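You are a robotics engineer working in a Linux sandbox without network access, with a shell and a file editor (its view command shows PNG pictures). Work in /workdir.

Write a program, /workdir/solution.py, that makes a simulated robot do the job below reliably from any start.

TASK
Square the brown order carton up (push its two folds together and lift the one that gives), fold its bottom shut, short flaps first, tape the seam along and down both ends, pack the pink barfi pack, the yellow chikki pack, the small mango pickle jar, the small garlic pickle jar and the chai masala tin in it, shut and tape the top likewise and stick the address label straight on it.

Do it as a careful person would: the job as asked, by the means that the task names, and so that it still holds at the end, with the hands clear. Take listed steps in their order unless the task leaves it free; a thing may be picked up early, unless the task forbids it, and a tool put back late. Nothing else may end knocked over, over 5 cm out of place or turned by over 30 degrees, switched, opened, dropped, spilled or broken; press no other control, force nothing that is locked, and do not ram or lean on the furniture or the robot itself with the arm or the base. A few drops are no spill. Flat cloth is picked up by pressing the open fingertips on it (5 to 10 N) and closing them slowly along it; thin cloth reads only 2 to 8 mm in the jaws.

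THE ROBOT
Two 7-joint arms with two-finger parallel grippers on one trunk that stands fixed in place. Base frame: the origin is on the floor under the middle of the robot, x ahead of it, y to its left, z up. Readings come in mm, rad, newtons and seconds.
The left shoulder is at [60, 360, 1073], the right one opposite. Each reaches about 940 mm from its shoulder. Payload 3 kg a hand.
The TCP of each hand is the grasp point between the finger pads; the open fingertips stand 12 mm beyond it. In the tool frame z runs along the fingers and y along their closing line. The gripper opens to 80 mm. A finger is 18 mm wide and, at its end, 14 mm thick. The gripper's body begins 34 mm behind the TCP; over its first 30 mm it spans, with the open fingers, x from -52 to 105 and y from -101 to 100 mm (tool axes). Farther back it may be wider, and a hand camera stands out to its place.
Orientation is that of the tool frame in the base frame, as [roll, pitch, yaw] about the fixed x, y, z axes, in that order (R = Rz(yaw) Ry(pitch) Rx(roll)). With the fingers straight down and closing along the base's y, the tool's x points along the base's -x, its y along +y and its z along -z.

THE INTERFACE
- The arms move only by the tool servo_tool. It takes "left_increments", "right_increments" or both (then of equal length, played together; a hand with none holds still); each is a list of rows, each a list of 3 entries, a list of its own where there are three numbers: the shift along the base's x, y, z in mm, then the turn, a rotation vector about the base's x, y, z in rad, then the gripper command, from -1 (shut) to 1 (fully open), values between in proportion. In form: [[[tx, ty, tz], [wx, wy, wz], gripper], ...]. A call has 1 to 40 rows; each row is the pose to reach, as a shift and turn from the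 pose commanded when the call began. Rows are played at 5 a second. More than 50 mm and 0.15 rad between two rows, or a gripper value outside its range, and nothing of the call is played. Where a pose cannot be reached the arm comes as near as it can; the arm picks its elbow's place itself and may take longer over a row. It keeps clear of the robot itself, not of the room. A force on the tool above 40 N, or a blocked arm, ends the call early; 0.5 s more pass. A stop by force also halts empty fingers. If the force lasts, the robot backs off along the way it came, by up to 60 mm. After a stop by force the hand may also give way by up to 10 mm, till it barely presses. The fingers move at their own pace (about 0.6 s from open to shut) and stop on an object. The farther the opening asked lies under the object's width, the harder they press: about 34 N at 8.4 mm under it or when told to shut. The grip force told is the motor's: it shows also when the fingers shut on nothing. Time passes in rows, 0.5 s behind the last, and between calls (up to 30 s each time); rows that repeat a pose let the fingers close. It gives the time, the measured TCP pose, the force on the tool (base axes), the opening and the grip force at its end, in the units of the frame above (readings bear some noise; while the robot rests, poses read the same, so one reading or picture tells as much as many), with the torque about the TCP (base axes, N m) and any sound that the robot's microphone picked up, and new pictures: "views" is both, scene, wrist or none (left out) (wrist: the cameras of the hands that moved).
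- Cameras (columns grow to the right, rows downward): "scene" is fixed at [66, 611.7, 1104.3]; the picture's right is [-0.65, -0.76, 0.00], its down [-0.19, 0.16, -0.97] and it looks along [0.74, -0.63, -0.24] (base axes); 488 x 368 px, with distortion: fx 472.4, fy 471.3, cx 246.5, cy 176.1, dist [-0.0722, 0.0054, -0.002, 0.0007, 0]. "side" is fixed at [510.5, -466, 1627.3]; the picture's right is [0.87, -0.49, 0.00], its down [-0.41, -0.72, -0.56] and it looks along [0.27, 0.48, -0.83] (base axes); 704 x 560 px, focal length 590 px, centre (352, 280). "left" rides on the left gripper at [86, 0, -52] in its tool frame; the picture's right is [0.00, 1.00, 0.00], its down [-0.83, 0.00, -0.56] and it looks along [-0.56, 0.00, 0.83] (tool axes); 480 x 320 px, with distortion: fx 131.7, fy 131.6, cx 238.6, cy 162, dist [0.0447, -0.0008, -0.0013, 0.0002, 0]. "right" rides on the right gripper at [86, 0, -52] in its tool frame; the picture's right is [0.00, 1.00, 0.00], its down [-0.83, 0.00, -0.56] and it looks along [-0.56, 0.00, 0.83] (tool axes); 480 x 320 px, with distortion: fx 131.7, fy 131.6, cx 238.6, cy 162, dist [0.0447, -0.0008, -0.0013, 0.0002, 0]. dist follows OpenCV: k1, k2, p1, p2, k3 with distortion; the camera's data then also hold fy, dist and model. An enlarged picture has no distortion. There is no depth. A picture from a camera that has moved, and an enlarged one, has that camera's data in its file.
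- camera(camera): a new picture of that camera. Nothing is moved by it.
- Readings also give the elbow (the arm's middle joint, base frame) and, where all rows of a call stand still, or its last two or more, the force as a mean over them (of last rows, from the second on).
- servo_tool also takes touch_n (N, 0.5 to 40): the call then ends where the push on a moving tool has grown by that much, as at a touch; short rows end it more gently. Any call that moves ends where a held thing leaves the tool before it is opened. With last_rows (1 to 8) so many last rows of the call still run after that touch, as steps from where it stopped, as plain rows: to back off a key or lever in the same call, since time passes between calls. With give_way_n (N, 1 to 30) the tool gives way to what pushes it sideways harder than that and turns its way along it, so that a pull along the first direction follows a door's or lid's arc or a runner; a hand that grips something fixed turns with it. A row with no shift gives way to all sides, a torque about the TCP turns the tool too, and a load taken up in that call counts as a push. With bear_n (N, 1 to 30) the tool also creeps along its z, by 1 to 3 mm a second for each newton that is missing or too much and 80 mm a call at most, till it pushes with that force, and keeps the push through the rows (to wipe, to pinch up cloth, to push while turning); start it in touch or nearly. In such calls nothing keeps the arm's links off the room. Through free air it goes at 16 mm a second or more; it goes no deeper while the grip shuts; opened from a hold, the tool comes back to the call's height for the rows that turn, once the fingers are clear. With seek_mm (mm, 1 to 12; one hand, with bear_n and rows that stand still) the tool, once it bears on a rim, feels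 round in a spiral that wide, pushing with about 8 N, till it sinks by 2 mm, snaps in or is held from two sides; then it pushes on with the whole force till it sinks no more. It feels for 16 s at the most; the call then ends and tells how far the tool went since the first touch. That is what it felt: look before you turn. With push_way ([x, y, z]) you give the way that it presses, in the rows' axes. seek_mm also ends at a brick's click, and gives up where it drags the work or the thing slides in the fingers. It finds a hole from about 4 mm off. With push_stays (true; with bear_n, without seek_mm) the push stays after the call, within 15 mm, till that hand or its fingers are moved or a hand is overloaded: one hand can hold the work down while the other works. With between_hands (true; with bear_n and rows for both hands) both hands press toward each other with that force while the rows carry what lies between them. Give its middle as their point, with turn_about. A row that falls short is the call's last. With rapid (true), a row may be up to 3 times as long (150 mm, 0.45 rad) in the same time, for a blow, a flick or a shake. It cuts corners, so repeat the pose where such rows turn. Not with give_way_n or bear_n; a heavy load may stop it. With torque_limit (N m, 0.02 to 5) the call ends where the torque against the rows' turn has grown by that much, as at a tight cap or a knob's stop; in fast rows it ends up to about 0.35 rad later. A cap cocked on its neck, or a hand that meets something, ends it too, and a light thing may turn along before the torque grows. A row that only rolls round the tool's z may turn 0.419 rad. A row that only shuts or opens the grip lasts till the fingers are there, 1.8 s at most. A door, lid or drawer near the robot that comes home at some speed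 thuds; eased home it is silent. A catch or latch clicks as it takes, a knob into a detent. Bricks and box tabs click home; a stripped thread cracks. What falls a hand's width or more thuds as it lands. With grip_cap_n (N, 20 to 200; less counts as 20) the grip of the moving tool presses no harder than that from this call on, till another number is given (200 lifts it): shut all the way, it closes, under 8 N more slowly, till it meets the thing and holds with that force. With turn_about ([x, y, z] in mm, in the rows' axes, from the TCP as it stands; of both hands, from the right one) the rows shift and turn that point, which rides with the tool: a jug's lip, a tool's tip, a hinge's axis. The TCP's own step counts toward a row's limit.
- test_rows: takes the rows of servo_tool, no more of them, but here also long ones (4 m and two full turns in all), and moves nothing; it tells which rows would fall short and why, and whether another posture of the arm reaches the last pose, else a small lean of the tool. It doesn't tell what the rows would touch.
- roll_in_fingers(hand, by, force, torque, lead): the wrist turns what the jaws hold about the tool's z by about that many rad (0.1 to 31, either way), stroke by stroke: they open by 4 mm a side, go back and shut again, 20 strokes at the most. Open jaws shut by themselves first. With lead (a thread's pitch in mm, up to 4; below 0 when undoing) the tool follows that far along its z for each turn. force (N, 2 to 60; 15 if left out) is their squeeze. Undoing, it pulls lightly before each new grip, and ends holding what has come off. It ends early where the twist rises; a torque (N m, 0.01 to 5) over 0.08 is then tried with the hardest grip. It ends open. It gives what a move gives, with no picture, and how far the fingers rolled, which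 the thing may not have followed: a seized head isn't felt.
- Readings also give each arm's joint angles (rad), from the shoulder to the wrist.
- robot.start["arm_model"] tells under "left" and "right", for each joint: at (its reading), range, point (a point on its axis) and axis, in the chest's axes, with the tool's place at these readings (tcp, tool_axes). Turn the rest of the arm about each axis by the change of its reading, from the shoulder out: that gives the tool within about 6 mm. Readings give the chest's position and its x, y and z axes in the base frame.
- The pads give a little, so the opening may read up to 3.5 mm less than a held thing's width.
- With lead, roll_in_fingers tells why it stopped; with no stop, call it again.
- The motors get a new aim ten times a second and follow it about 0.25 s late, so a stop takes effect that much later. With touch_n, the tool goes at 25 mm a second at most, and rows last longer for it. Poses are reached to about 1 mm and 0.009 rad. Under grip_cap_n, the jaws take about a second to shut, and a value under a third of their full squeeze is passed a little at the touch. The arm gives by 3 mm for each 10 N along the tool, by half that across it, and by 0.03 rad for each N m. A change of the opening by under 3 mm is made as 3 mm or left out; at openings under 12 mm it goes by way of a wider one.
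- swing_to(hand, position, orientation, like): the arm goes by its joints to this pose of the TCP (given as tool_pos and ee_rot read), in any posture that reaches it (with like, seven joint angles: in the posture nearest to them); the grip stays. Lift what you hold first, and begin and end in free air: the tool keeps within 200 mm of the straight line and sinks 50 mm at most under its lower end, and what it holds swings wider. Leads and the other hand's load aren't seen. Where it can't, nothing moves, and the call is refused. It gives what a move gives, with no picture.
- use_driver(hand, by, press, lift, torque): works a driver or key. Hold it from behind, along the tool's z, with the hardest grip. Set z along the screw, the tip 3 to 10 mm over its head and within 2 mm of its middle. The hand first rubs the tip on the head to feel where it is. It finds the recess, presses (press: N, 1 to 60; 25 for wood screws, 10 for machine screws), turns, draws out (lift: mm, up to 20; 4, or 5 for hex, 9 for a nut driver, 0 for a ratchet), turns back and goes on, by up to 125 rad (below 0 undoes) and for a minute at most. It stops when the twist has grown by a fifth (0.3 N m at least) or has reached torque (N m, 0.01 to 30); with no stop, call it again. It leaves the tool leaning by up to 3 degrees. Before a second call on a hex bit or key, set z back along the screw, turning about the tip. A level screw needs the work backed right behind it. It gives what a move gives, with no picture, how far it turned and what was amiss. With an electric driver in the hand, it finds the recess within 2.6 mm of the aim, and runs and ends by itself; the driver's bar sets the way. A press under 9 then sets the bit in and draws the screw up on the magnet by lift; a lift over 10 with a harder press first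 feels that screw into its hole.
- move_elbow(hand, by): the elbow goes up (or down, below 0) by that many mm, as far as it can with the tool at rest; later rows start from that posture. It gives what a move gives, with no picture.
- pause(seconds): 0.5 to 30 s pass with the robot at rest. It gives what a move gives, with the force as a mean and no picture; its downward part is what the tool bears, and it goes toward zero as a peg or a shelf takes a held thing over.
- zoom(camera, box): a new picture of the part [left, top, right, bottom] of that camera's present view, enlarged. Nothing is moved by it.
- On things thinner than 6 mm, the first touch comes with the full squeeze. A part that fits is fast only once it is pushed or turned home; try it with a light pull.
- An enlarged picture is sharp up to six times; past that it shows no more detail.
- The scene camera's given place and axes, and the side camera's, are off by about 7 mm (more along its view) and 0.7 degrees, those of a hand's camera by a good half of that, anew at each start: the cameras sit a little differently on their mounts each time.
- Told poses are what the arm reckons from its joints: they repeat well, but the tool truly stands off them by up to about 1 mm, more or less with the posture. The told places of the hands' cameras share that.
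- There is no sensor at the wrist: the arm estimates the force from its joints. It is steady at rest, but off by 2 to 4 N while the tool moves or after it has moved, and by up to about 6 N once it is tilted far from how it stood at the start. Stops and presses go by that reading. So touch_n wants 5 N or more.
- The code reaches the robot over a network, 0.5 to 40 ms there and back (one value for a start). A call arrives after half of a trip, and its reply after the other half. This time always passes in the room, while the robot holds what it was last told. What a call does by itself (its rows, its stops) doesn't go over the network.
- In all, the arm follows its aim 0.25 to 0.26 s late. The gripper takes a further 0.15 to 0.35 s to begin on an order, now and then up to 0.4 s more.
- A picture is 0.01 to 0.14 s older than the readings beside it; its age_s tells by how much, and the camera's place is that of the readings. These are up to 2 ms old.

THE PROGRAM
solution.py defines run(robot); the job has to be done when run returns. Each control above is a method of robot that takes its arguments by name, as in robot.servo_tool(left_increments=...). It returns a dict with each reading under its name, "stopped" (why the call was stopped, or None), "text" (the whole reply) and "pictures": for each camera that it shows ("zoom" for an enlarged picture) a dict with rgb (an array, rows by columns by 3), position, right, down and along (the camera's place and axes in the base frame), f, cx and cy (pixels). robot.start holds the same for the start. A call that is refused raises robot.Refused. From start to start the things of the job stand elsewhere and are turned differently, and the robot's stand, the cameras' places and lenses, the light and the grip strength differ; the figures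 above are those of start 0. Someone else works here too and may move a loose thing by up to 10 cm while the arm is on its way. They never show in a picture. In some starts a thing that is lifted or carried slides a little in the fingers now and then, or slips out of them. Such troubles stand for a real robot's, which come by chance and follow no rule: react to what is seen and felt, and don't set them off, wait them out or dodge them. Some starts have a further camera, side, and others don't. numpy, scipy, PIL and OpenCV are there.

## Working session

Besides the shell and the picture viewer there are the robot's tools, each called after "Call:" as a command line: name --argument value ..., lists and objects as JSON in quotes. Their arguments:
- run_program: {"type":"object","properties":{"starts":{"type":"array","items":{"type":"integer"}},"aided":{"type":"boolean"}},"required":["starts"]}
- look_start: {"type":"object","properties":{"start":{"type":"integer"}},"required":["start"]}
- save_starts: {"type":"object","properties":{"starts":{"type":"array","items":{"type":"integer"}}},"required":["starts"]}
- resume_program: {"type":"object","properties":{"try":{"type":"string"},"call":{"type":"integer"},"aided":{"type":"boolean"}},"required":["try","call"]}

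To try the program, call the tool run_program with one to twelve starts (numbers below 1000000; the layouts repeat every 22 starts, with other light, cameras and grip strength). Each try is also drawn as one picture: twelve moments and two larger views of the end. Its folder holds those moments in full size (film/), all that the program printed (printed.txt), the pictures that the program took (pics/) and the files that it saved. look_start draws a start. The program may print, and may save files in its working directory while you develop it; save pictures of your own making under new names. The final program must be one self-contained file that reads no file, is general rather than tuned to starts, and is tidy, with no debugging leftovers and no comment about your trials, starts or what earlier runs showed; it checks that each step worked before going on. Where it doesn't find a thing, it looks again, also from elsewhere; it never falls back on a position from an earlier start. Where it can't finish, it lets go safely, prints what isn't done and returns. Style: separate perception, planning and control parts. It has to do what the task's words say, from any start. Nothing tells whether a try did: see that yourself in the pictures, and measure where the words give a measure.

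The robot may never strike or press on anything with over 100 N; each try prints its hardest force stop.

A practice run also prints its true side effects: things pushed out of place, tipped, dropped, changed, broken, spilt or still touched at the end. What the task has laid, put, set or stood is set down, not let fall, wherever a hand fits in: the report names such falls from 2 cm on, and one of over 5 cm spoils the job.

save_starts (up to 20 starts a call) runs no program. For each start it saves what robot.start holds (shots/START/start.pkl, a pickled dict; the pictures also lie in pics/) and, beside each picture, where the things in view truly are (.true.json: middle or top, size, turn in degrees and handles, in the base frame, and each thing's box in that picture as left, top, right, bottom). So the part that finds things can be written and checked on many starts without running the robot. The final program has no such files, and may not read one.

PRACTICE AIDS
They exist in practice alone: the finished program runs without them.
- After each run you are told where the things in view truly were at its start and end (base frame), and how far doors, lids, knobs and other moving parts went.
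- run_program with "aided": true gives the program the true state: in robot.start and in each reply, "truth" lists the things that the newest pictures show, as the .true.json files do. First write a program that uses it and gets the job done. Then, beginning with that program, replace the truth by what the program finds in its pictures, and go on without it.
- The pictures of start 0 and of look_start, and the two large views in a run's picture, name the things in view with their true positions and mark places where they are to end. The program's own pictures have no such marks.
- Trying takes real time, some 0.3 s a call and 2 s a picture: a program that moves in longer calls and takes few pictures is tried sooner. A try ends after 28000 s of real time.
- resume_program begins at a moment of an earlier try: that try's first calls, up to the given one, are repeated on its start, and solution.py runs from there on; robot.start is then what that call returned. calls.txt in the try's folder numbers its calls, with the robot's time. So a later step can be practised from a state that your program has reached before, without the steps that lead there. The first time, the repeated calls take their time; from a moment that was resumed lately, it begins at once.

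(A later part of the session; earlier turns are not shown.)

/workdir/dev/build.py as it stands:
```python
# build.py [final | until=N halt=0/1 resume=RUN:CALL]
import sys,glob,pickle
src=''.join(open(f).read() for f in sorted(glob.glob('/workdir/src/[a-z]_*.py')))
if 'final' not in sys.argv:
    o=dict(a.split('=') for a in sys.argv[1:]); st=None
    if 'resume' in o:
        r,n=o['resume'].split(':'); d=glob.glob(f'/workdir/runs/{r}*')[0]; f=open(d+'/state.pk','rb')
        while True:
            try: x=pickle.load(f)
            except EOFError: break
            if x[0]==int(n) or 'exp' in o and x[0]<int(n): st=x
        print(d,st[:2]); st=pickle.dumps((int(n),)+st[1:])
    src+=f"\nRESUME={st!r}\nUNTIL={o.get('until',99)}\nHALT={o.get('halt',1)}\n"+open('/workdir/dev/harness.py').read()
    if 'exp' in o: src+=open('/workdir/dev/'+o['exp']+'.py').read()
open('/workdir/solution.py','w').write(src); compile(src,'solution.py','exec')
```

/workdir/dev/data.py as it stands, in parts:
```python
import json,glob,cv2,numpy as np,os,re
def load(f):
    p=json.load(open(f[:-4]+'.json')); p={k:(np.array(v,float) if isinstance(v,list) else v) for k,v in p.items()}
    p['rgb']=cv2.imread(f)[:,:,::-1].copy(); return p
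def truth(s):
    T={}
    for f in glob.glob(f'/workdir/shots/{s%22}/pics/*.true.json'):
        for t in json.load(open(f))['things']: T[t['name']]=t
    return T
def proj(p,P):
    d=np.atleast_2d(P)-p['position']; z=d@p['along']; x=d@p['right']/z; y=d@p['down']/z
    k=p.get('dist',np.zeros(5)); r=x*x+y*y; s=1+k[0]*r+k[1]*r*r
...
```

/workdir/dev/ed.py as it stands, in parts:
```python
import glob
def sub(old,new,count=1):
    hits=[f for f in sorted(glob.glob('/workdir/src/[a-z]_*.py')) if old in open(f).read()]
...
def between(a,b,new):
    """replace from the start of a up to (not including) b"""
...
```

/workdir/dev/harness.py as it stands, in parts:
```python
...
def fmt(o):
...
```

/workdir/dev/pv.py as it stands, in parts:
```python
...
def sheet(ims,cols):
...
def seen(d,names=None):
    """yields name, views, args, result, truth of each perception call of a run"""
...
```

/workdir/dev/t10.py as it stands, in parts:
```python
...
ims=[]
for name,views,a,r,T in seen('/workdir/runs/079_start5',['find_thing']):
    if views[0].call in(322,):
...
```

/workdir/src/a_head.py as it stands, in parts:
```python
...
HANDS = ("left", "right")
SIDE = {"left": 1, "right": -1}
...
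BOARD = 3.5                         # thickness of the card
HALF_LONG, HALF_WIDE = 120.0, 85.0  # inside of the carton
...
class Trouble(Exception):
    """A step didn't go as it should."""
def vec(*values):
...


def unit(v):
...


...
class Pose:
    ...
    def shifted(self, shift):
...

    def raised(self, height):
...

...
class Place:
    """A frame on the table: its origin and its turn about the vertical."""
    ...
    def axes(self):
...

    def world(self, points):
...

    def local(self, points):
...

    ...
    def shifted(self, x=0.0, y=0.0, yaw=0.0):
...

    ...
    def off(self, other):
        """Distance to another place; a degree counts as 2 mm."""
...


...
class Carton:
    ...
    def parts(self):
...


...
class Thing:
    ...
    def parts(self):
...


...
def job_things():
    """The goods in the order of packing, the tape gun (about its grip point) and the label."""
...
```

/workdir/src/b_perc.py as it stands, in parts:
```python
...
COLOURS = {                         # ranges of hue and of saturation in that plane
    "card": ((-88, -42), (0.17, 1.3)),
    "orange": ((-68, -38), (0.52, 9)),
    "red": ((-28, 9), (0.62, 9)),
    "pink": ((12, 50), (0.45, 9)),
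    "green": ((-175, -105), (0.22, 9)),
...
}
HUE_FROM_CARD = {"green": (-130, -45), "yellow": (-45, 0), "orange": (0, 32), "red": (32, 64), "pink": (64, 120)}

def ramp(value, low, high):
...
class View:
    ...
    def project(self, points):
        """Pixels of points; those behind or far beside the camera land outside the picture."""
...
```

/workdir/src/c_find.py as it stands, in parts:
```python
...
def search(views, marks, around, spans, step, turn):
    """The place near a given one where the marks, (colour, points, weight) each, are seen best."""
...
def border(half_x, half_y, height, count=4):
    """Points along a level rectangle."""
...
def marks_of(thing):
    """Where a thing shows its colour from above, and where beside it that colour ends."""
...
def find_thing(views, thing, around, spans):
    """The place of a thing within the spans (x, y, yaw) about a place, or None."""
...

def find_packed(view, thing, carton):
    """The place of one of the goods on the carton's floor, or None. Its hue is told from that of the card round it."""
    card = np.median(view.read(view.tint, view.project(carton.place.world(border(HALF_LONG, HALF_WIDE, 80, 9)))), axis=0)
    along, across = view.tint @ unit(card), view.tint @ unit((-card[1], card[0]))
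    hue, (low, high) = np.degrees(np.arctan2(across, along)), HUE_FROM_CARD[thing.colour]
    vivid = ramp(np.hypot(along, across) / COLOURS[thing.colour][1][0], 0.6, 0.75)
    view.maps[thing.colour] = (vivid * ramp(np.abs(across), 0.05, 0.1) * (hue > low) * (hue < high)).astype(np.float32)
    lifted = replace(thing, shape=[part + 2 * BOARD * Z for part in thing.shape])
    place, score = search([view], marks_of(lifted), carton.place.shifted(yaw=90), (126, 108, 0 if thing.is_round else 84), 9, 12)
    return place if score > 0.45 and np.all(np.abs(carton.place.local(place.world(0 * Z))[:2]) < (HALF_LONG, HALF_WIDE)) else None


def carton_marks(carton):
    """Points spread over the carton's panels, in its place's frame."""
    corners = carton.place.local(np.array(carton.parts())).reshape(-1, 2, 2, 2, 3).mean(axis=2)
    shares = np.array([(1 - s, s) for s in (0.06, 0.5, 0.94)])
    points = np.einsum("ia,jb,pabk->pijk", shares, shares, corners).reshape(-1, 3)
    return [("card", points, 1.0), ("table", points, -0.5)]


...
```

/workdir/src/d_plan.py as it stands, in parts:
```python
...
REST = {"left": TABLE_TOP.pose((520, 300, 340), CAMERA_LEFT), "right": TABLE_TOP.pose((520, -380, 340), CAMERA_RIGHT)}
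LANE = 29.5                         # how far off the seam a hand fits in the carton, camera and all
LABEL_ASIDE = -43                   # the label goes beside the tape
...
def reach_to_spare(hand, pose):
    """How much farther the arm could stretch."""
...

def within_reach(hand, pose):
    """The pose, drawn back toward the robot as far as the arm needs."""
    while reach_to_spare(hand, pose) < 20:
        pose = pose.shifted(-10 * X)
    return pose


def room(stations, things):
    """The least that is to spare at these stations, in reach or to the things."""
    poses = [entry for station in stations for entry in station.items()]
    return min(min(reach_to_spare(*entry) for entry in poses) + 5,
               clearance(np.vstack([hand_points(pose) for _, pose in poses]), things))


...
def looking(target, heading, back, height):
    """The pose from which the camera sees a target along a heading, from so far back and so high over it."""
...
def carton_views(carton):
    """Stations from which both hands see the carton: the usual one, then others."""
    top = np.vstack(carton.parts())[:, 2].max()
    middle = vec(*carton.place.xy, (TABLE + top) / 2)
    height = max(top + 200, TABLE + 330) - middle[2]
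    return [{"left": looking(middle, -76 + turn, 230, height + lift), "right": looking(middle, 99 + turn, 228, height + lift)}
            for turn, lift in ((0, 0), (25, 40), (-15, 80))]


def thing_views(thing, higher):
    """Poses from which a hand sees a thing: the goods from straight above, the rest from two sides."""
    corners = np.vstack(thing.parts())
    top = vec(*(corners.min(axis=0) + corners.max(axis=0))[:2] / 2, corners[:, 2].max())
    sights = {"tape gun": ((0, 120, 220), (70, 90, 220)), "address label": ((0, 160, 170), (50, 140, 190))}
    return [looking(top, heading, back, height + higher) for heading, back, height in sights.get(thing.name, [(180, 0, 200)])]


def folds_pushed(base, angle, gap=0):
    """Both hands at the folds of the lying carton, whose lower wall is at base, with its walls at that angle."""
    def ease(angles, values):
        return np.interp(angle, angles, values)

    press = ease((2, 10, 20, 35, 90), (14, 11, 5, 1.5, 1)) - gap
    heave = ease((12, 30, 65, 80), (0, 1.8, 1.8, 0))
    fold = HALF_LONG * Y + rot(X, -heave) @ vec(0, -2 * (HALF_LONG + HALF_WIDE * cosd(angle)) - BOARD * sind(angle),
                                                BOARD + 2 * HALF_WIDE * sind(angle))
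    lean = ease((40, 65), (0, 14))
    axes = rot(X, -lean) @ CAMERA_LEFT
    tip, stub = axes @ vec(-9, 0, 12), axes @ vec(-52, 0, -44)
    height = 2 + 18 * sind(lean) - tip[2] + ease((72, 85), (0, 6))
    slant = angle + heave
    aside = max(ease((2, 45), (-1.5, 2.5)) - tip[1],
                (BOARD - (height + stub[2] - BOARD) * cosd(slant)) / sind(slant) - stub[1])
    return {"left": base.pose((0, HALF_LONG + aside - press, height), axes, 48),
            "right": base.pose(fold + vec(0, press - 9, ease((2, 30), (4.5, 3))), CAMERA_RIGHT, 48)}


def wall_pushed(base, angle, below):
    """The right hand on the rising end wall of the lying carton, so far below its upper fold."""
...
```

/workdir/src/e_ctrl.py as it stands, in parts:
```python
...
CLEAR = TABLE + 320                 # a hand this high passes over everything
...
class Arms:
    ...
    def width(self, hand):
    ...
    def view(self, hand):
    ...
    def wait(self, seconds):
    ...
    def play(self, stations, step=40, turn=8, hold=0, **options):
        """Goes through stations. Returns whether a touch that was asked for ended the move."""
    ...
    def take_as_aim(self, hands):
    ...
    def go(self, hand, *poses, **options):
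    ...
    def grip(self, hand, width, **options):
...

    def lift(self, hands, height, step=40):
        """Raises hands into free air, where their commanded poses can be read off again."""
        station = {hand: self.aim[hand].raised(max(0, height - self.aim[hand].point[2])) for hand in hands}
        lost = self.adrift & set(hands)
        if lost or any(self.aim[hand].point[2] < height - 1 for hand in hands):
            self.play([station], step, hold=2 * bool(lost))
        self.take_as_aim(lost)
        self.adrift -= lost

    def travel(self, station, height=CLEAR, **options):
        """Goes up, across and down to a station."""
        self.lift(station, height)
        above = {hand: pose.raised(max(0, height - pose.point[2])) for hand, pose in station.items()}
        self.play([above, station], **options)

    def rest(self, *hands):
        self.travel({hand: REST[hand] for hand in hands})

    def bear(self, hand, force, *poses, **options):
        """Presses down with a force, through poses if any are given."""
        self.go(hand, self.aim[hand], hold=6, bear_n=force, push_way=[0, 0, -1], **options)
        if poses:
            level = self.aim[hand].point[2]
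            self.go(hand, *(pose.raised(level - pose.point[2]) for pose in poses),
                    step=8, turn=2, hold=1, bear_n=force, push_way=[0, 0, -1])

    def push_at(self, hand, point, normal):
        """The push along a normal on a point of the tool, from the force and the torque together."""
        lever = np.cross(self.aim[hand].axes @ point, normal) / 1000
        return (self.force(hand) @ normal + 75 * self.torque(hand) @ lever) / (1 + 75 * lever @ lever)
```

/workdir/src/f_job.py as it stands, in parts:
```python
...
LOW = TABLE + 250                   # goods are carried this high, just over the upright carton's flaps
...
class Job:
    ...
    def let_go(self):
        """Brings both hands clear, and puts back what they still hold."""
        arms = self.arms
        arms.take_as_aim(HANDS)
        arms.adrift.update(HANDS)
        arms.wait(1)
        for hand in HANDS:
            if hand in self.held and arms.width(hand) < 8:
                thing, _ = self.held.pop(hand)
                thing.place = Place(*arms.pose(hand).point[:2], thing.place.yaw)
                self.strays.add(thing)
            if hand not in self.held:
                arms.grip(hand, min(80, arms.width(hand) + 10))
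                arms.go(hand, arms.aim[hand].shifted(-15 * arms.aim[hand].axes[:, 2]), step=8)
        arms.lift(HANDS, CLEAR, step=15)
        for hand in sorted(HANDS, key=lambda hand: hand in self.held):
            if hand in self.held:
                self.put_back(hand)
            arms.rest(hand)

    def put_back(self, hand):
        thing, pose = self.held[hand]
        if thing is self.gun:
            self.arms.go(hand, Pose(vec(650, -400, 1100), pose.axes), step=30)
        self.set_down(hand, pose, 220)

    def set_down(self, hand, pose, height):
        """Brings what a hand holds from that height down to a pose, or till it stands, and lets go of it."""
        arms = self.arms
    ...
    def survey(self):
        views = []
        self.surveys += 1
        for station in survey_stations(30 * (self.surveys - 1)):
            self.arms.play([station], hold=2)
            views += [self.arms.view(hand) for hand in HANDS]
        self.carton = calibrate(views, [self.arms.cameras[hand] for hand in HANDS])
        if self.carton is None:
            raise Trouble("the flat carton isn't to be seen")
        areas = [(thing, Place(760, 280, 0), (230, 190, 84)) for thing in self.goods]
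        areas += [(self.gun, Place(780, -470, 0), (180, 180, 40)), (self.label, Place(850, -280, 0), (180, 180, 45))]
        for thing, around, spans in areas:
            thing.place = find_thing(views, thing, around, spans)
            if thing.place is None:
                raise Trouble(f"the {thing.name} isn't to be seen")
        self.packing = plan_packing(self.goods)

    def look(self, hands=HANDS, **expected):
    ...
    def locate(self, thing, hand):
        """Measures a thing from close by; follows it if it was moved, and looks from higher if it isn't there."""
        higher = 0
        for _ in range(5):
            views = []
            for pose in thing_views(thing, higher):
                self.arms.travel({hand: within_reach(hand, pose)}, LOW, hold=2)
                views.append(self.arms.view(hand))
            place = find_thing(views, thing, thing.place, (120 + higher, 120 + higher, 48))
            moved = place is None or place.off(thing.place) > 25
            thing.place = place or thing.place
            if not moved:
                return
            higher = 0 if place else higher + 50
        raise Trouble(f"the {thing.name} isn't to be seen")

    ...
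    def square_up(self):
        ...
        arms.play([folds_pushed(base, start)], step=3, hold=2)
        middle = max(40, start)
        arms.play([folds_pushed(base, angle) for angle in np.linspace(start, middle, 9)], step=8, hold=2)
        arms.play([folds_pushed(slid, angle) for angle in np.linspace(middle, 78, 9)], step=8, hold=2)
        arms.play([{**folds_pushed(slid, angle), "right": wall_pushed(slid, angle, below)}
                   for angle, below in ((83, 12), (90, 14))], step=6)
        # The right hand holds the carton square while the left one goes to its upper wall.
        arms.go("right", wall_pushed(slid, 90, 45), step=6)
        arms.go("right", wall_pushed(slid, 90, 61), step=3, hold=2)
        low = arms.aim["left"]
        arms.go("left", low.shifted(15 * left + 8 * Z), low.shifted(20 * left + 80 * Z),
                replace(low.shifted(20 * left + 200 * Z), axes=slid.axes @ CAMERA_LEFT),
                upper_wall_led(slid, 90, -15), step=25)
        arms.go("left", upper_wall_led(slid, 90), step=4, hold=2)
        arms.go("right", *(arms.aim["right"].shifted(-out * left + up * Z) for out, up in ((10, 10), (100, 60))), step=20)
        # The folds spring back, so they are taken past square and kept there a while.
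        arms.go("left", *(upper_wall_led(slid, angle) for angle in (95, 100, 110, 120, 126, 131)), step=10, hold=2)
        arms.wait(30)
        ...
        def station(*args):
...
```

View /tmp/a.png

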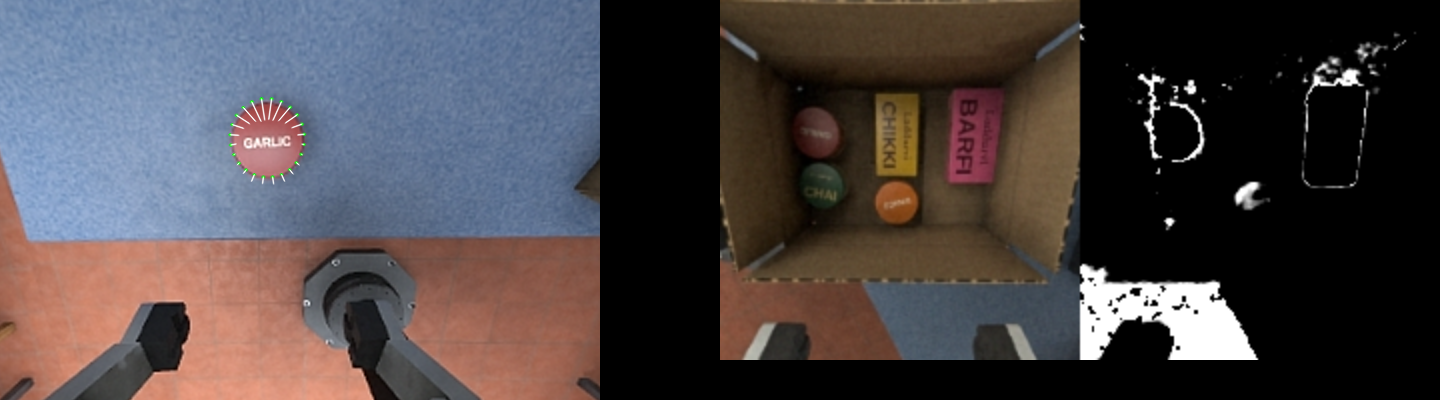

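```bash
cd /workdir/dev; cat > e.py <<'EOF'
from ed import *
between('''def find_packed(''','''def carton_marks''','''def find_packed(view, thing, carton):
    """The place of one of the goods on the carton's floor, or None. Its colour is told from that of the card round it."""
    walls = view.project(carton.place.world(border(HALF_LONG, HALF_WIDE, 50, 9)))
    inside = cv2.fillConvexPoly(np.zeros(view.light.shape, np.float32), cv2.convexHull(walls.astype(np.int32)), 1)
    card = unit(np.median(view.tint[inside > 0], axis=0))
    along, across = view.tint @ card, view.tint @ (-card[1], card[0])
    hue, (low, high) = np.degrees(np.arctan2(across, along)), HUE_FROM_CARD[thing.colour]
    unlike = ramp(np.hypot(across, np.maximum(along - 0.62, 0)), 0.06, 0.11)
    vivid = ramp(np.hypot(along, across) / COLOURS[thing.colour][1][0], 0.6, 0.75)
    view.maps[thing.colour] = (inside * unlike * vivid * (hue > low) * (hue < high)).astype(np.float32)
    lifted = replace(thing, shape=[part + 2 * BOARD * Z for part in thing.shape])
    place, score = search([view], marks_of(lifted), carton.place.shifted(yaw=90), (126, 108, 0 if thing.is_round else 84), 9, 12)
    return place if score > 0.45 else None


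''')
sub('''"yellow": (-45, 0), "orange": (0, 32)''','''"yellow": (-45, -11), "orange": (-11, 32)''')
sub('''    "orange": ((-68, -38), (0.52, 9)),
    "red": ((-28, 9), (0.62, 9)),
    "pink": ((12, 50), (0.45, 9)),''','''    "orange": ((-68, -31), (0.42, 9)),
    "red": ((-24, 10), (0.34, 9)),
    "pink": ((13, 50), (0.36, 9)),''')
between('''def thing_views(''','''def folds_pushed''','''def thing_views(thing, missed):
    """Poses from which a hand sees a thing; they are higher and from other sides after each time that it was missed."""
    corners = np.vstack(thing.parts())
    top = vec(*(corners.min(axis=0) + corners.max(axis=0))[:2] / 2, corners[:, 2].max())
    sights = {"tape gun": ((0, 120, 220), (70, 90, 220)), "address label": ((0, 160, 170), (50, 140, 190))}.get(
        thing.name, ((180, 0, 200), (0, 110, 170), (-90, 110, 170))[:1 + 2 * bool(missed)])
    return [looking(top, heading, back, height + 45 * missed) for heading, back, height in sights]


''')
between('''        higher = 0
        for _ in range(5):''','''        raise Trouble(f"the {thing.name} isn't to be seen")

    def approach''','''        missed = 0
        for _ in range(5):
            views, span = [], 120 + 50 * missed
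            for pose in thing_views(thing, missed):
                self.arms.travel({hand: within_reach(hand, pose)}, LOW, hold=2)
                views.append(self.arms.view(hand))
            place = find_thing(views, thing, thing.place, (span, span, 84 if missed else 48))
            moved = place is None or place.off(thing.place) > 25
            thing.place = place or thing.place
            if not moved:
                return
            missed += place is None
''')
sub('''    return [{"left": looking(middle, -76 + turn, 230, height + lift), "right": looking(middle, 99 + turn, 228, height + lift)}
            for turn, lift in ((0, 0), (25, 40), (-15, 80))]''','''    return [{hand: within_reach(hand, looking(middle, heading + turn, 230, height + lift))
             for hand, heading in zip(HANDS, (-76, 99))} for turn, lift in ((0, 0), (25, 40), (-15, 80))]''')
sub('''def within_reach(hand, pose):''','''def within_reach(hand, pose, spare=20):''')
sub('''reach_to_spare(hand, pose) < 20:
        pose = pose.shifted(-10 * X)''','''reach_to_spare(hand, pose) < spare:
        pose = pose.shifted(-5 * X)''')
between('''    def lift(self, hands''','''    def bear(self''','''    def lift(self, hands, height, step=40):
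        """Raises hands into free air, where their commanded poses can be read off again."""
        lost = self.adrift & set(hands)
        if lost or any(self.aim[hand].point[2] < height - 1 for hand in hands):
            self.play([{hand: over(hand, self.aim[hand], height, share) for hand in hands} for share in (0.5, 1)],
                      step, hold=2 * bool(lost))
        self.take_as_aim(lost)
        self.adrift -= lost

    def travel(self, station, height=CLEAR, **options):
        """Goes up, across and down to a station."""
        self.lift(station, height)
        self.play([*({hand: over(hand, pose, height, share) for hand, pose in station.items()} for share in (1, 0.5)), station],
                  **options)

    def rest(self, *hands):
        """Takes hands to their resting poses, and their arms back to the usual posture."""
        self.travel({hand: REST[hand] for hand in hands})
        for hand in hands:
            if np.abs(self.reply[hand + "_joint angles"] - POSTURE[hand]).max() > 0.6:
                self.unwind(hand)

    def unwind(self, hand):
        pose = REST[hand]
        self.reply = self.robot.swing_to(hand=hand, position=pose.point.tolist(), like=POSTURE[hand].tolist(),
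                                         orientation=Rotation.from_matrix(pose.axes).as_euler("xyz").tolist())
        self.take_as_aim([hand])

''')
sub('''def room(stations, things):''','''def over(hand, pose, height, share=1):
    """The pose raised by a share of the way to a height, and drawn back if the arm needs that."""
    rise = share * (height - pose.point[2])
    return within_reach(hand, pose.raised(rise), 5) if rise > 0 else pose


def room(stations, things):''')
sub('''LANE = 29.5 ''','''POSTURE = {hand: vec(0.1 * side, -0.27, 0, 2.33, 0, 1.07, -1.55) for hand, side in SIDE.items()}
LANE = 29.5 ''')
sub('''        arms.go("right", wall_pushed(slid, 90, 61), step=3, hold=2)
''','''        arms.go("right", wall_pushed(slid, 90, 59), step=3)
        arms.bear("right", 15, push_stays=True)
''')
between('''        arms = self.arms
        arms.take_as_aim(HANDS)''','''    def put_back(self''','''        arms = self.arms
        arms.wait(1)
        arms.take_as_aim(HANDS)
        arms.adrift.update(HANDS)
        for hand in HANDS:
            if hand in self.held and arms.width(hand) < 8:
                thing, _ = self.held.pop(hand)
                thing.place = Place(*arms.pose(hand).point[:2], thing.place.yaw)
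                self.strays.add(thing)
            if hand not in self.held and arms.aim[hand].point[2] < CLEAR - 10:
                with contextlib.suppress(Trouble):
                    arms.grip(hand, min(80, arms.width(hand) + 10))
                    arms.go(hand, arms.aim[hand].shifted(-15 * arms.aim[hand].axes[:, 2]), step=8)
        for hand in sorted(HANDS, key=lambda hand: hand in self.held):
            with contextlib.suppress(Trouble):
                arms.lift([hand], CLEAR, step=15)
            if hand in self.held:
                self.put_back(hand)
            try:
                arms.rest(hand)
            except Trouble:
                if arms.aim[hand].point[2] < LOW:
                    raise
                arms.unwind(hand)

''')
EOF
python3 e.py; cat > t9.py <<'EOF'
from pv import *
import sys
goods=job_things()[0]
for d in sum((sorted(glob.glob(f'/workdir/runs/{r}*')) for r in sys.argv[1:]),[]):
  for name,views,a,r,T in seen(d,['find_packed']):
    c=a[1]; o=''
    for g in goods:
        p=find_packed(views[0],g,c); tr=[t['centre'] for n,t in T.items() if g.name in n]
        ins=bool(tr) and np.all(np.abs(c.place.local(tr[0])[:2])<(120,85))
        o+=' '+('ok%.0f'%np.hypot(*(p.xy-tr[0][:2])) if p and ins else '-' if not p and not ins else g.name[:5].upper()+('+' if p else 'MISS'))
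    print(d[-9:],views[0].call,o)
EOF
python3 t9.py 079; cat > t11.py <<'EOF'
from pv import *
import sys,collections
E=collections.defaultdict(list)
for d in sum((sorted(glob.glob(f'/workdir/runs/{r}*')) for r in sys.argv[1:]),[]):
  try: S=list(seen(d,['find_thing']))
  except Exception as e: continue
  for name,views,a,r,T in S:
    th=a[0]; p=find_thing(views,*a); tr=[t for n,t in T.items() if th.name in n]
    if not tr: continue
    if p is None: print(d[-11:],views[0].call,th.name,'None',fmt(r)); continue
    c=p.world((48.5,16.5,0))[:2] if 'gun' in th.name else p.xy
    e=np.hypot(*(c-tr[0]['centre'][:2])); E[th.name,len(views)].append(e)
    if e>6: print(d[-11:],views[0].call,th.name,round(e),fmt(r))
for k,v in sorted(E.items()): print(k,len(v),round(np.mean(v),1),round(max(v),1))
EOF
python3 t11.py 04 05 06 07 2>&1 | tail -40
```

```text
79_start0 249  MANGO+ ok4 - - -
79_start0 277  MANGO+ ok5 - - ok2
79_start0 305  - ok4 ok4 - ok3
79_start0 339  - ok7 ok4 ok3 ok6
79_start0 361  ok5 ok7 ok2 ok7 ok0
79_start0 375  ok5 ok3 ok2 ok6 ok2
79_start0 382  ok6 ok5 ok4 ok3 ok4
9_start11 229  - ok10 - - -
9_start11 257  ok8 ok3 - - -
9_start11 285  ok4 ok3 ok3 - -
9_start11 323  ok1 ok3 ok2 ok6 -
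9_start11 345  ok6 ok3 ok2 ok6 ok2
79_start5 229  - ok4 - - -
79_start5 257  ok6 ok6 - - -
79_start5 285  ok3 ok4 ok2 - -
79_start5 319  ok3 ok5 ok3 ok5 -
/079_start0 204 chai masala tin None None
/079_start0 207 chai masala tin 6 (736.3,140.9,0.0)
079_start11 290 chikki pack None None
('address label', 10) 20 1.5 2.1
('barfi pack', 1) 8 1.2 2.0
('barfi pack', 10) 20 1.6 2.9
('chai masala tin', 1) 14 1.9 6.1
('chai masala tin', 10) 20 1.1 1.5
('chikki pack', 1) 14 1.3 1.9
('chikki pack', 10) 20 1.5 2.2
('garlic pickle jar', 1) 25 2.2 2.7
('garlic pickle jar', 10) 20 1.6 2.4
('mango pickle jar', 1) 8 1.4 2.6
('mango pickle jar', 10) 20 1.2 2.1
('tape gun', 1) 5 2.2 2.4
('tape gun', 10) 20 1.6 2.1
```

```bash
cd /workdir/dev; cat > t12.py <<'EOF'
from pv import *
import pv
goods=job_things()[0]; ims=[]
_s=pv.search
def search2(*a):
    r=_s(*a); print('%.2f'%r[1],end=' '); return r
pv.search=search2
for d in ('079_start0','079_start5','079_start11'):
  for name,views,a,r,T in seen('/workdir/runs/'+d,['find_packed']):
    v=views[0]; find_packed(v,goods[0],a[1])
    if v.call in (249,): ims.append(cv2.resize(np.hstack([v.rgb[40:220,150:330,::-1],np.repeat(v.maps['orange'][40:220,150:330,None]*255,3,2)]).astype(np.uint8),None,fx=2,fy=2))
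  print()
sheet(ims,1)
EOF
python3 t12.py
```

```text
0.45 0.45 0.41 0.41 0.88 0.87 0.88 
0.42 0.86 0.82 0.88 
0.44 0.92 0.88 0.88 0.78 
```

View /tmp/a.png

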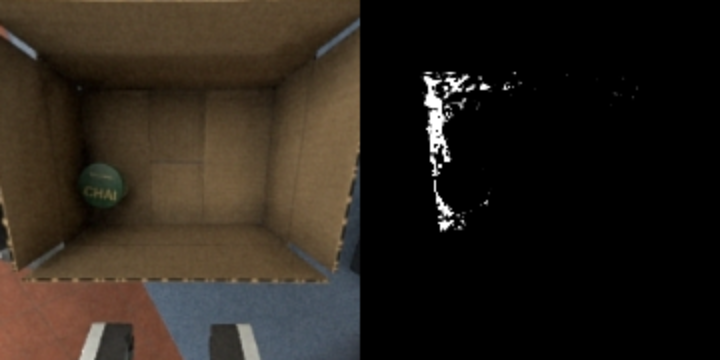

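```bash
cd /workdir/dev; cat > e.py <<'EOF'
from ed import *
sub('''    return place if score > 0.45 else None''','''    return place if score > 0.58 else None''')
EOF
python3 e.py; python3 t9.py 079 | grep -c "MISS\|+"; python3 build.py halt=0
```

```text
0
```

Call:
run_program --starts '[0,3,5]' --aided true

```text
start 0: the program ran to its end; ended at 1190 s after 500 calls; force stops 0; side effects: none; picture: runs/080_start0/film.png
truly, at the start (base frame, mm): brown order carton middle [666.0, 41.0, 742.0], turned -91.0 degrees; pink barfi pack middle [820.0, 323.0, 758.0], turned 4.0 degrees; brown order carton inside top [622.0, 42.0, 828.0], turned -91.0 degrees; yellow chikki pack middle [874.0, 240.0, 755.0], turned 12.0 degrees; small mango pickle jar middle [638.0, 236.0, 761.0], turned -77.0 degrees; small garlic pickle jar middle [715.0, 328.0, 761.0], turned -95.0 degrees; chai masala tin middle [759.0, 214.0, 761.0], turned -94.0 degrees; address label middle [885.0, -272.0, 815.0], turned -120.0 degrees; brown order carton back bottom flap middle [569.0, -127.0, 752.0], turned to 0.0 degrees (shut 90.0, open 0.0); brown order carton right bottom flap middle [572.0, -162.0, 745.0], turned to -0.0 degrees (shut 90.0, open 0.0); brown order carton back wall middle [663.0, -129.0, 752.0], turned to 178.0 degrees (shut 90.0, open 0.0); brown order carton front bottom flap middle [573.0, 43.0, 742.0], turned to 0.0 degrees (shut 90.0, open 0.0); brown order carton right wall middle [662.0, -164.0, 745.0], turned to 2.0 degrees (shut 90.0, open 0.0); brown order carton left bottom flap middle [577.0, 78.0, 749.0], turned to 0.0 degrees (shut 90.0, open 0.0); brown order carton left wall middle [667.0, 76.0, 749.0], turned to 2.0 degrees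 (shut 90.0, open 0.0); brown order carton back top flap middle [757.0, -131.0, 752.0], turned to 0.0 degrees (shut 90.0, open 0.0)
truly, at the end (base frame, mm): brown order carton middle [610.0, -96.0, 792.0], turned 156.0 degrees; pink barfi pack middle [741.0, -27.0, 765.0], turned -114.0 degrees; brown order carton inside top [645.0, -17.0, 748.0], turned 156.0 degrees; yellow chikki pack middle [658.0, 10.0, 758.0], turned -114.0 degrees; small mango pickle jar middle [627.0, -61.0, 765.0], turned 170.0 degrees; small garlic pickle jar middle [575.0, 48.0, 769.0], turned 147.0 degrees; chai masala tin middle [551.0, -7.0, 768.0], turned -31.0 degrees; address label middle [637.0, -58.0, 845.0], turned -114.0 degrees; brown order carton right top flap middle [573.0, 15.0, 839.0], turned to 89.9 degrees (shut 90.0, open 0.0); brown order carton back top flap middle [662.0, 24.0, 843.0], turned to 90.1 degrees (shut 90.0, open 0.0); brown order carton right wall middle [533.0, 33.0, 792.0], turned to 89.8 degrees (shut 90.0, open 0.0); brown order carton back wall middle [680.0, 63.0, 792.0], turned to 90.2 degrees (shut 90.0, open 0.0); brown order carton front top flap middle [628.0, -56.0, 843.0], turned to 90.2 degrees (shut 90.0, open 0.0); brown order carton right bottom flap middle [573.0, 15.0, 745.0], turned to 89.7 degrees (shut 90.0, open 0.0)
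truly, parts that move: brown order carton back bottom flap turns from 90 (shut) to 0 (open) degrees: 0 at the start, -0.1 to 90.3 on the way, 90 at the end; brown order carton right bottom flap turns from 90 (shut) to 0 (open) degrees: -0 at the start, -0 to 116.8 on the way, 89.7 at the end; brown order carton back wall turns from 90 (shut) to 0 (open) degrees: 178 at the start, 47.5 to 178 on the way, 90.2 at the end; brown order carton front bottom flap turns from 90 (shut) to 0 (open) degrees: 0 at the start, -0.1 to 90.3 on the way, 90 at the end; brown order carton right wall turns from 90 (shut) to 0 (open) degrees: 2 at the start, 2 to 132.5 on the way, 89.8 at the end; brown order carton left bottom flap turns from 90 (shut) to 0 (open) degrees: 0 at the start, 0 to 116.2 on the way, 89.7 at the end; brown order carton left wall turns from 90 (shut) to 0 (open) degrees: 2 at the start, 2 to 132.5 on the way, 89.8 at the end; brown order carton back top flap turns from 90 (shut) to 0 (open) degrees: 0 at the start, 0 to 90.3 on the way, 90.1 at the end

start 3: the program ran to its end; ended at 1150 s after 477 calls; force stops 0; side effects: none; picture: runs/080_start3/film.png
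truly, at the start (base frame, mm): brown order carton middle [736.0, 10.0, 742.0], turned -104.0 degrees; pink barfi pack middle [796.0, 378.0, 758.0], turned 12.0 degrees; brown order carton inside top [693.0, 21.0, 828.0], turned -104.0 degrees; yellow chikki pack middle [874.0, 189.0, 755.0], turned -6.0 degrees; small mango pickle jar middle [633.0, 222.0, 761.0], turned -82.0 degrees; small garlic pickle jar middle [653.0, 340.0, 761.0], turned -106.0 degrees; chai masala tin middle [745.0, 268.0, 761.0], turned -88.0 degrees; address label middle [888.0, -275.0, 815.0], turned -95.0 degrees; brown order carton back wall middle [695.0, -155.0, 752.0], turned to 178.0 degrees (shut 90.0, open 0.0); brown order carton back bottom flap middle [604.0, -132.0, 752.0], turned to 0.0 degrees (shut 90.0, open 0.0); brown order carton right wall middle [686.0, -189.0, 745.0], turned to 2.0 degrees (shut 90.0, open 0.0); brown order carton right bottom flap middle [599.0, -167.0, 745.0], turned to -0.0 degrees (shut 90.0, open 0.0); brown order carton back top flap middle [786.0, -178.0, 752.0], turned to 0.0 degrees (shut 90.0, open 0.0); brown order carton right top flap middle [774.0, -211.0, 745.0], turned to -0.0 degrees (shut 90.0, open 0.0); brown order carton front bottom flap middle [645.0, 32.0, 742.0], turned to 0.0 degrees (shut 90.0, open 0.0); brown order carton left wall middle [745.0, 44.0, 749.0], turned to 2.0 degrees (shut 90.0, open 0.0)
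truly, at the end (base frame, mm): brown order carton middle [617.0, -131.0, 792.0], turned 154.0 degrees; pink barfi pack middle [748.0, -65.0, 765.0], turned -116.0 degrees; brown order carton inside top [655.0, -53.0, 748.0], turned 154.0 degrees; yellow chikki pack middle [669.0, -26.0, 758.0], turned -116.0 degrees; small mango pickle jar middle [635.0, -96.0, 765.0], turned 162.0 degrees; small garlic pickle jar middle [586.0, 12.0, 769.0], turned 140.0 degrees; chai masala tin middle [562.0, -40.0, 768.0], turned -23.0 degrees; address label middle [649.0, -99.0, 845.0], turned -116.0 degrees; brown order carton front top flap middle [636.0, -92.0, 843.0], turned to 90.1 degrees (shut 90.0, open 0.0); brown order carton right top flap middle [585.0, -18.0, 839.0], turned to 89.9 degrees (shut 90.0, open 0.0); brown order carton right wall middle [546.0, 1.0, 792.0], turned to 89.8 degrees (shut 90.0, open 0.0); brown order carton back top flap middle [674.0, -14.0, 843.0], turned to 90.1 degrees (shut 90.0, open 0.0); brown order carton left top flap middle [726.0, -88.0, 839.0], turned to 89.9 degrees (shut 90.0, open 0.0); brown order carton back wall middle [694.0, 25.0, 792.0], turned to 90.2 degrees (shut 90.0, open 0.0)
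truly, parts that move: brown order carton back wall turns from 90 (shut) to 0 (open) degrees: 178 at the start, 47.5 to 178 on the way, 90.2 at the end; brown order carton back bottom flap turns from 90 (shut) to 0 (open) degrees: 0 at the start, -0.3 to 90.3 on the way, 90 at the end; brown order carton right wall turns from 90 (shut) to 0 (open) degrees: 2 at the start, 2 to 132.5 on the way, 89.8 at the end; brown order carton right bottom flap turns from 90 (shut) to 0 (open) degrees: -0 at the start, -0 to 115.6 on the way, 89.7 at the end; brown order carton back top flap turns from 90 (shut) to 0 (open) degrees: 0 at the start, -0.3 to 90.3 on the way, 90.1 at the end; brown order carton right top flap turns from 90 (shut) to 0 (open) degrees: -0 at the start, -0.6 to 114.4 on the way, 89.9 at the end; brown order carton front bottom flap turns from 90 (shut) to 0 (open) degrees: 0 at the start, -0.3 to 90.3 on the way, 90 at the end; brown order carton left wall turns from 90 (shut) to 0 (open) degrees: 2 at the start, 2 to 132.5 on the way, 89.8 at the end

start 5: the program ran to its end; ended at 1173 s after 490 calls; force stops 0; side effects: none; picture: runs/080_start5/film.png
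truly, at the start (base frame, mm): brown order carton middle [722.0, 62.0, 742.0], turned -87.0 degrees; pink barfi pack middle [788.0, 357.0, 758.0], turned 7.0 degrees; brown order carton inside top [678.0, 60.0, 828.0], turned -87.0 degrees; yellow chikki pack middle [899.0, 223.0, 755.0], turned -20.0 degrees; small mango pickle jar middle [659.0, 239.0, 761.0], turned -73.0 degrees; small garlic pickle jar middle [633.0, 341.0, 761.0], turned -88.0 degrees; chai masala tin middle [750.0, 252.0, 761.0], turned -93.0 degrees; address label middle [911.0, -274.0, 815.0], turned -82.0 degrees; brown order carton back bottom flap middle [637.0, -113.0, 752.0], turned to 0.0 degrees (shut 90.0, open 0.0); brown order carton right bottom flap middle [642.0, -147.0, 745.0], turned to -0.0 degrees (shut 90.0, open 0.0); brown order carton back wall middle [730.0, -108.0, 752.0], turned to 178.0 degrees (shut 90.0, open 0.0); brown order carton right wall middle [732.0, -143.0, 745.0], turned to 2.0 degrees (shut 90.0, open 0.0); brown order carton front bottom flap middle [628.0, 57.0, 742.0], turned to 0.0 degrees (shut 90.0, open 0.0); brown order carton left bottom flap middle [630.0, 92.0, 749.0], turned to 0.0 degrees (shut 90.0, open 0.0); brown order carton back top flap middle [824.0, -103.0, 752.0], turned to 0.0 degrees (shut 90.0, open 0.0); brown order carton right top flap middle [822.0, -139.0, 745.0], turned to -0.0 degrees (shut 90.0, open 0.0)
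truly, at the end (base frame, mm): brown order carton middle [594.0, -123.0, 792.0], turned 150.0 degrees; pink barfi pack middle [729.0, -71.0, 765.0], turned -120.0 degrees; brown order carton inside top [637.0, -48.0, 748.0], turned 150.0 degrees; yellow chikki pack middle [651.0, -25.0, 758.0], turned -120.0 degrees; small mango pickle jar middle [571.0, 21.0, 769.0], turned 163.0 degrees; small garlic pickle jar middle [613.0, -93.0, 765.0], turned 153.0 degrees; chai masala tin middle [543.0, -30.0, 768.0], turned -34.0 degrees; address label middle [629.0, -91.0, 845.0], turned -119.0 degrees; brown order carton front top flap middle [616.0, -85.0, 843.0], turned to 90.1 degrees (shut 90.0, open 0.0); brown order carton right top flap middle [569.0, -8.0, 839.0], turned to 89.9 degrees (shut 90.0, open 0.0); red tape gun middle [727.0, -470.0, 769.0], turned 10.0 degrees; brown order carton right wall middle [531.0, 13.0, 792.0], turned to 89.8 degrees (shut 90.0, open 0.0); brown order carton back top flap middle [659.0, -9.0, 843.0], turned to 90.1 degrees (shut 90.0, open 0.0); brown order carton left top flap middle [706.0, -86.0, 839.0], turned to 89.9 degrees (shut 90.0, open 0.0); brown order carton back wall middle [680.0, 28.0, 792.0], turned to 90.2 degrees (shut 90.0, open 0.0)
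truly, parts that move: brown order carton back bottom flap turns from 90 (shut) to 0 (open) degrees: 0 at the start, 0 to 90.3 on the way, 90 at the end; brown order carton right bottom flap turns from 90 (shut) to 0 (open) degrees: -0 at the start, -0 to 115.4 on the way, 89.7 at the end; brown order carton back wall turns from 90 (shut) to 0 (open) degrees: 178 at the start, 47.1 to 178 on the way, 90.2 at the end; brown order carton right wall turns from 90 (shut) to 0 (open) degrees: 2 at the start, 2 to 132.9 on the way, 89.8 at the end; brown order carton front bottom flap turns from 90 (shut) to 0 (open) degrees: 0 at the start, -0.2 to 90.3 on the way, 90 at the end; brown order carton left bottom flap turns from 90 (shut) to 0 (open) degrees: 0 at the start, 0 to 116.8 on the way, 89.7 at the end; brown order carton back top flap turns from 90 (shut) to 0 (open) degrees: 0 at the start, -0.9 to 90.3 on the way, 90.1 at the end; brown order carton right top flap turns from 90 (shut) to 0 (open) degrees: -0 at the start, -0.7 to 114.4 on the way, 89.9 at the end
```

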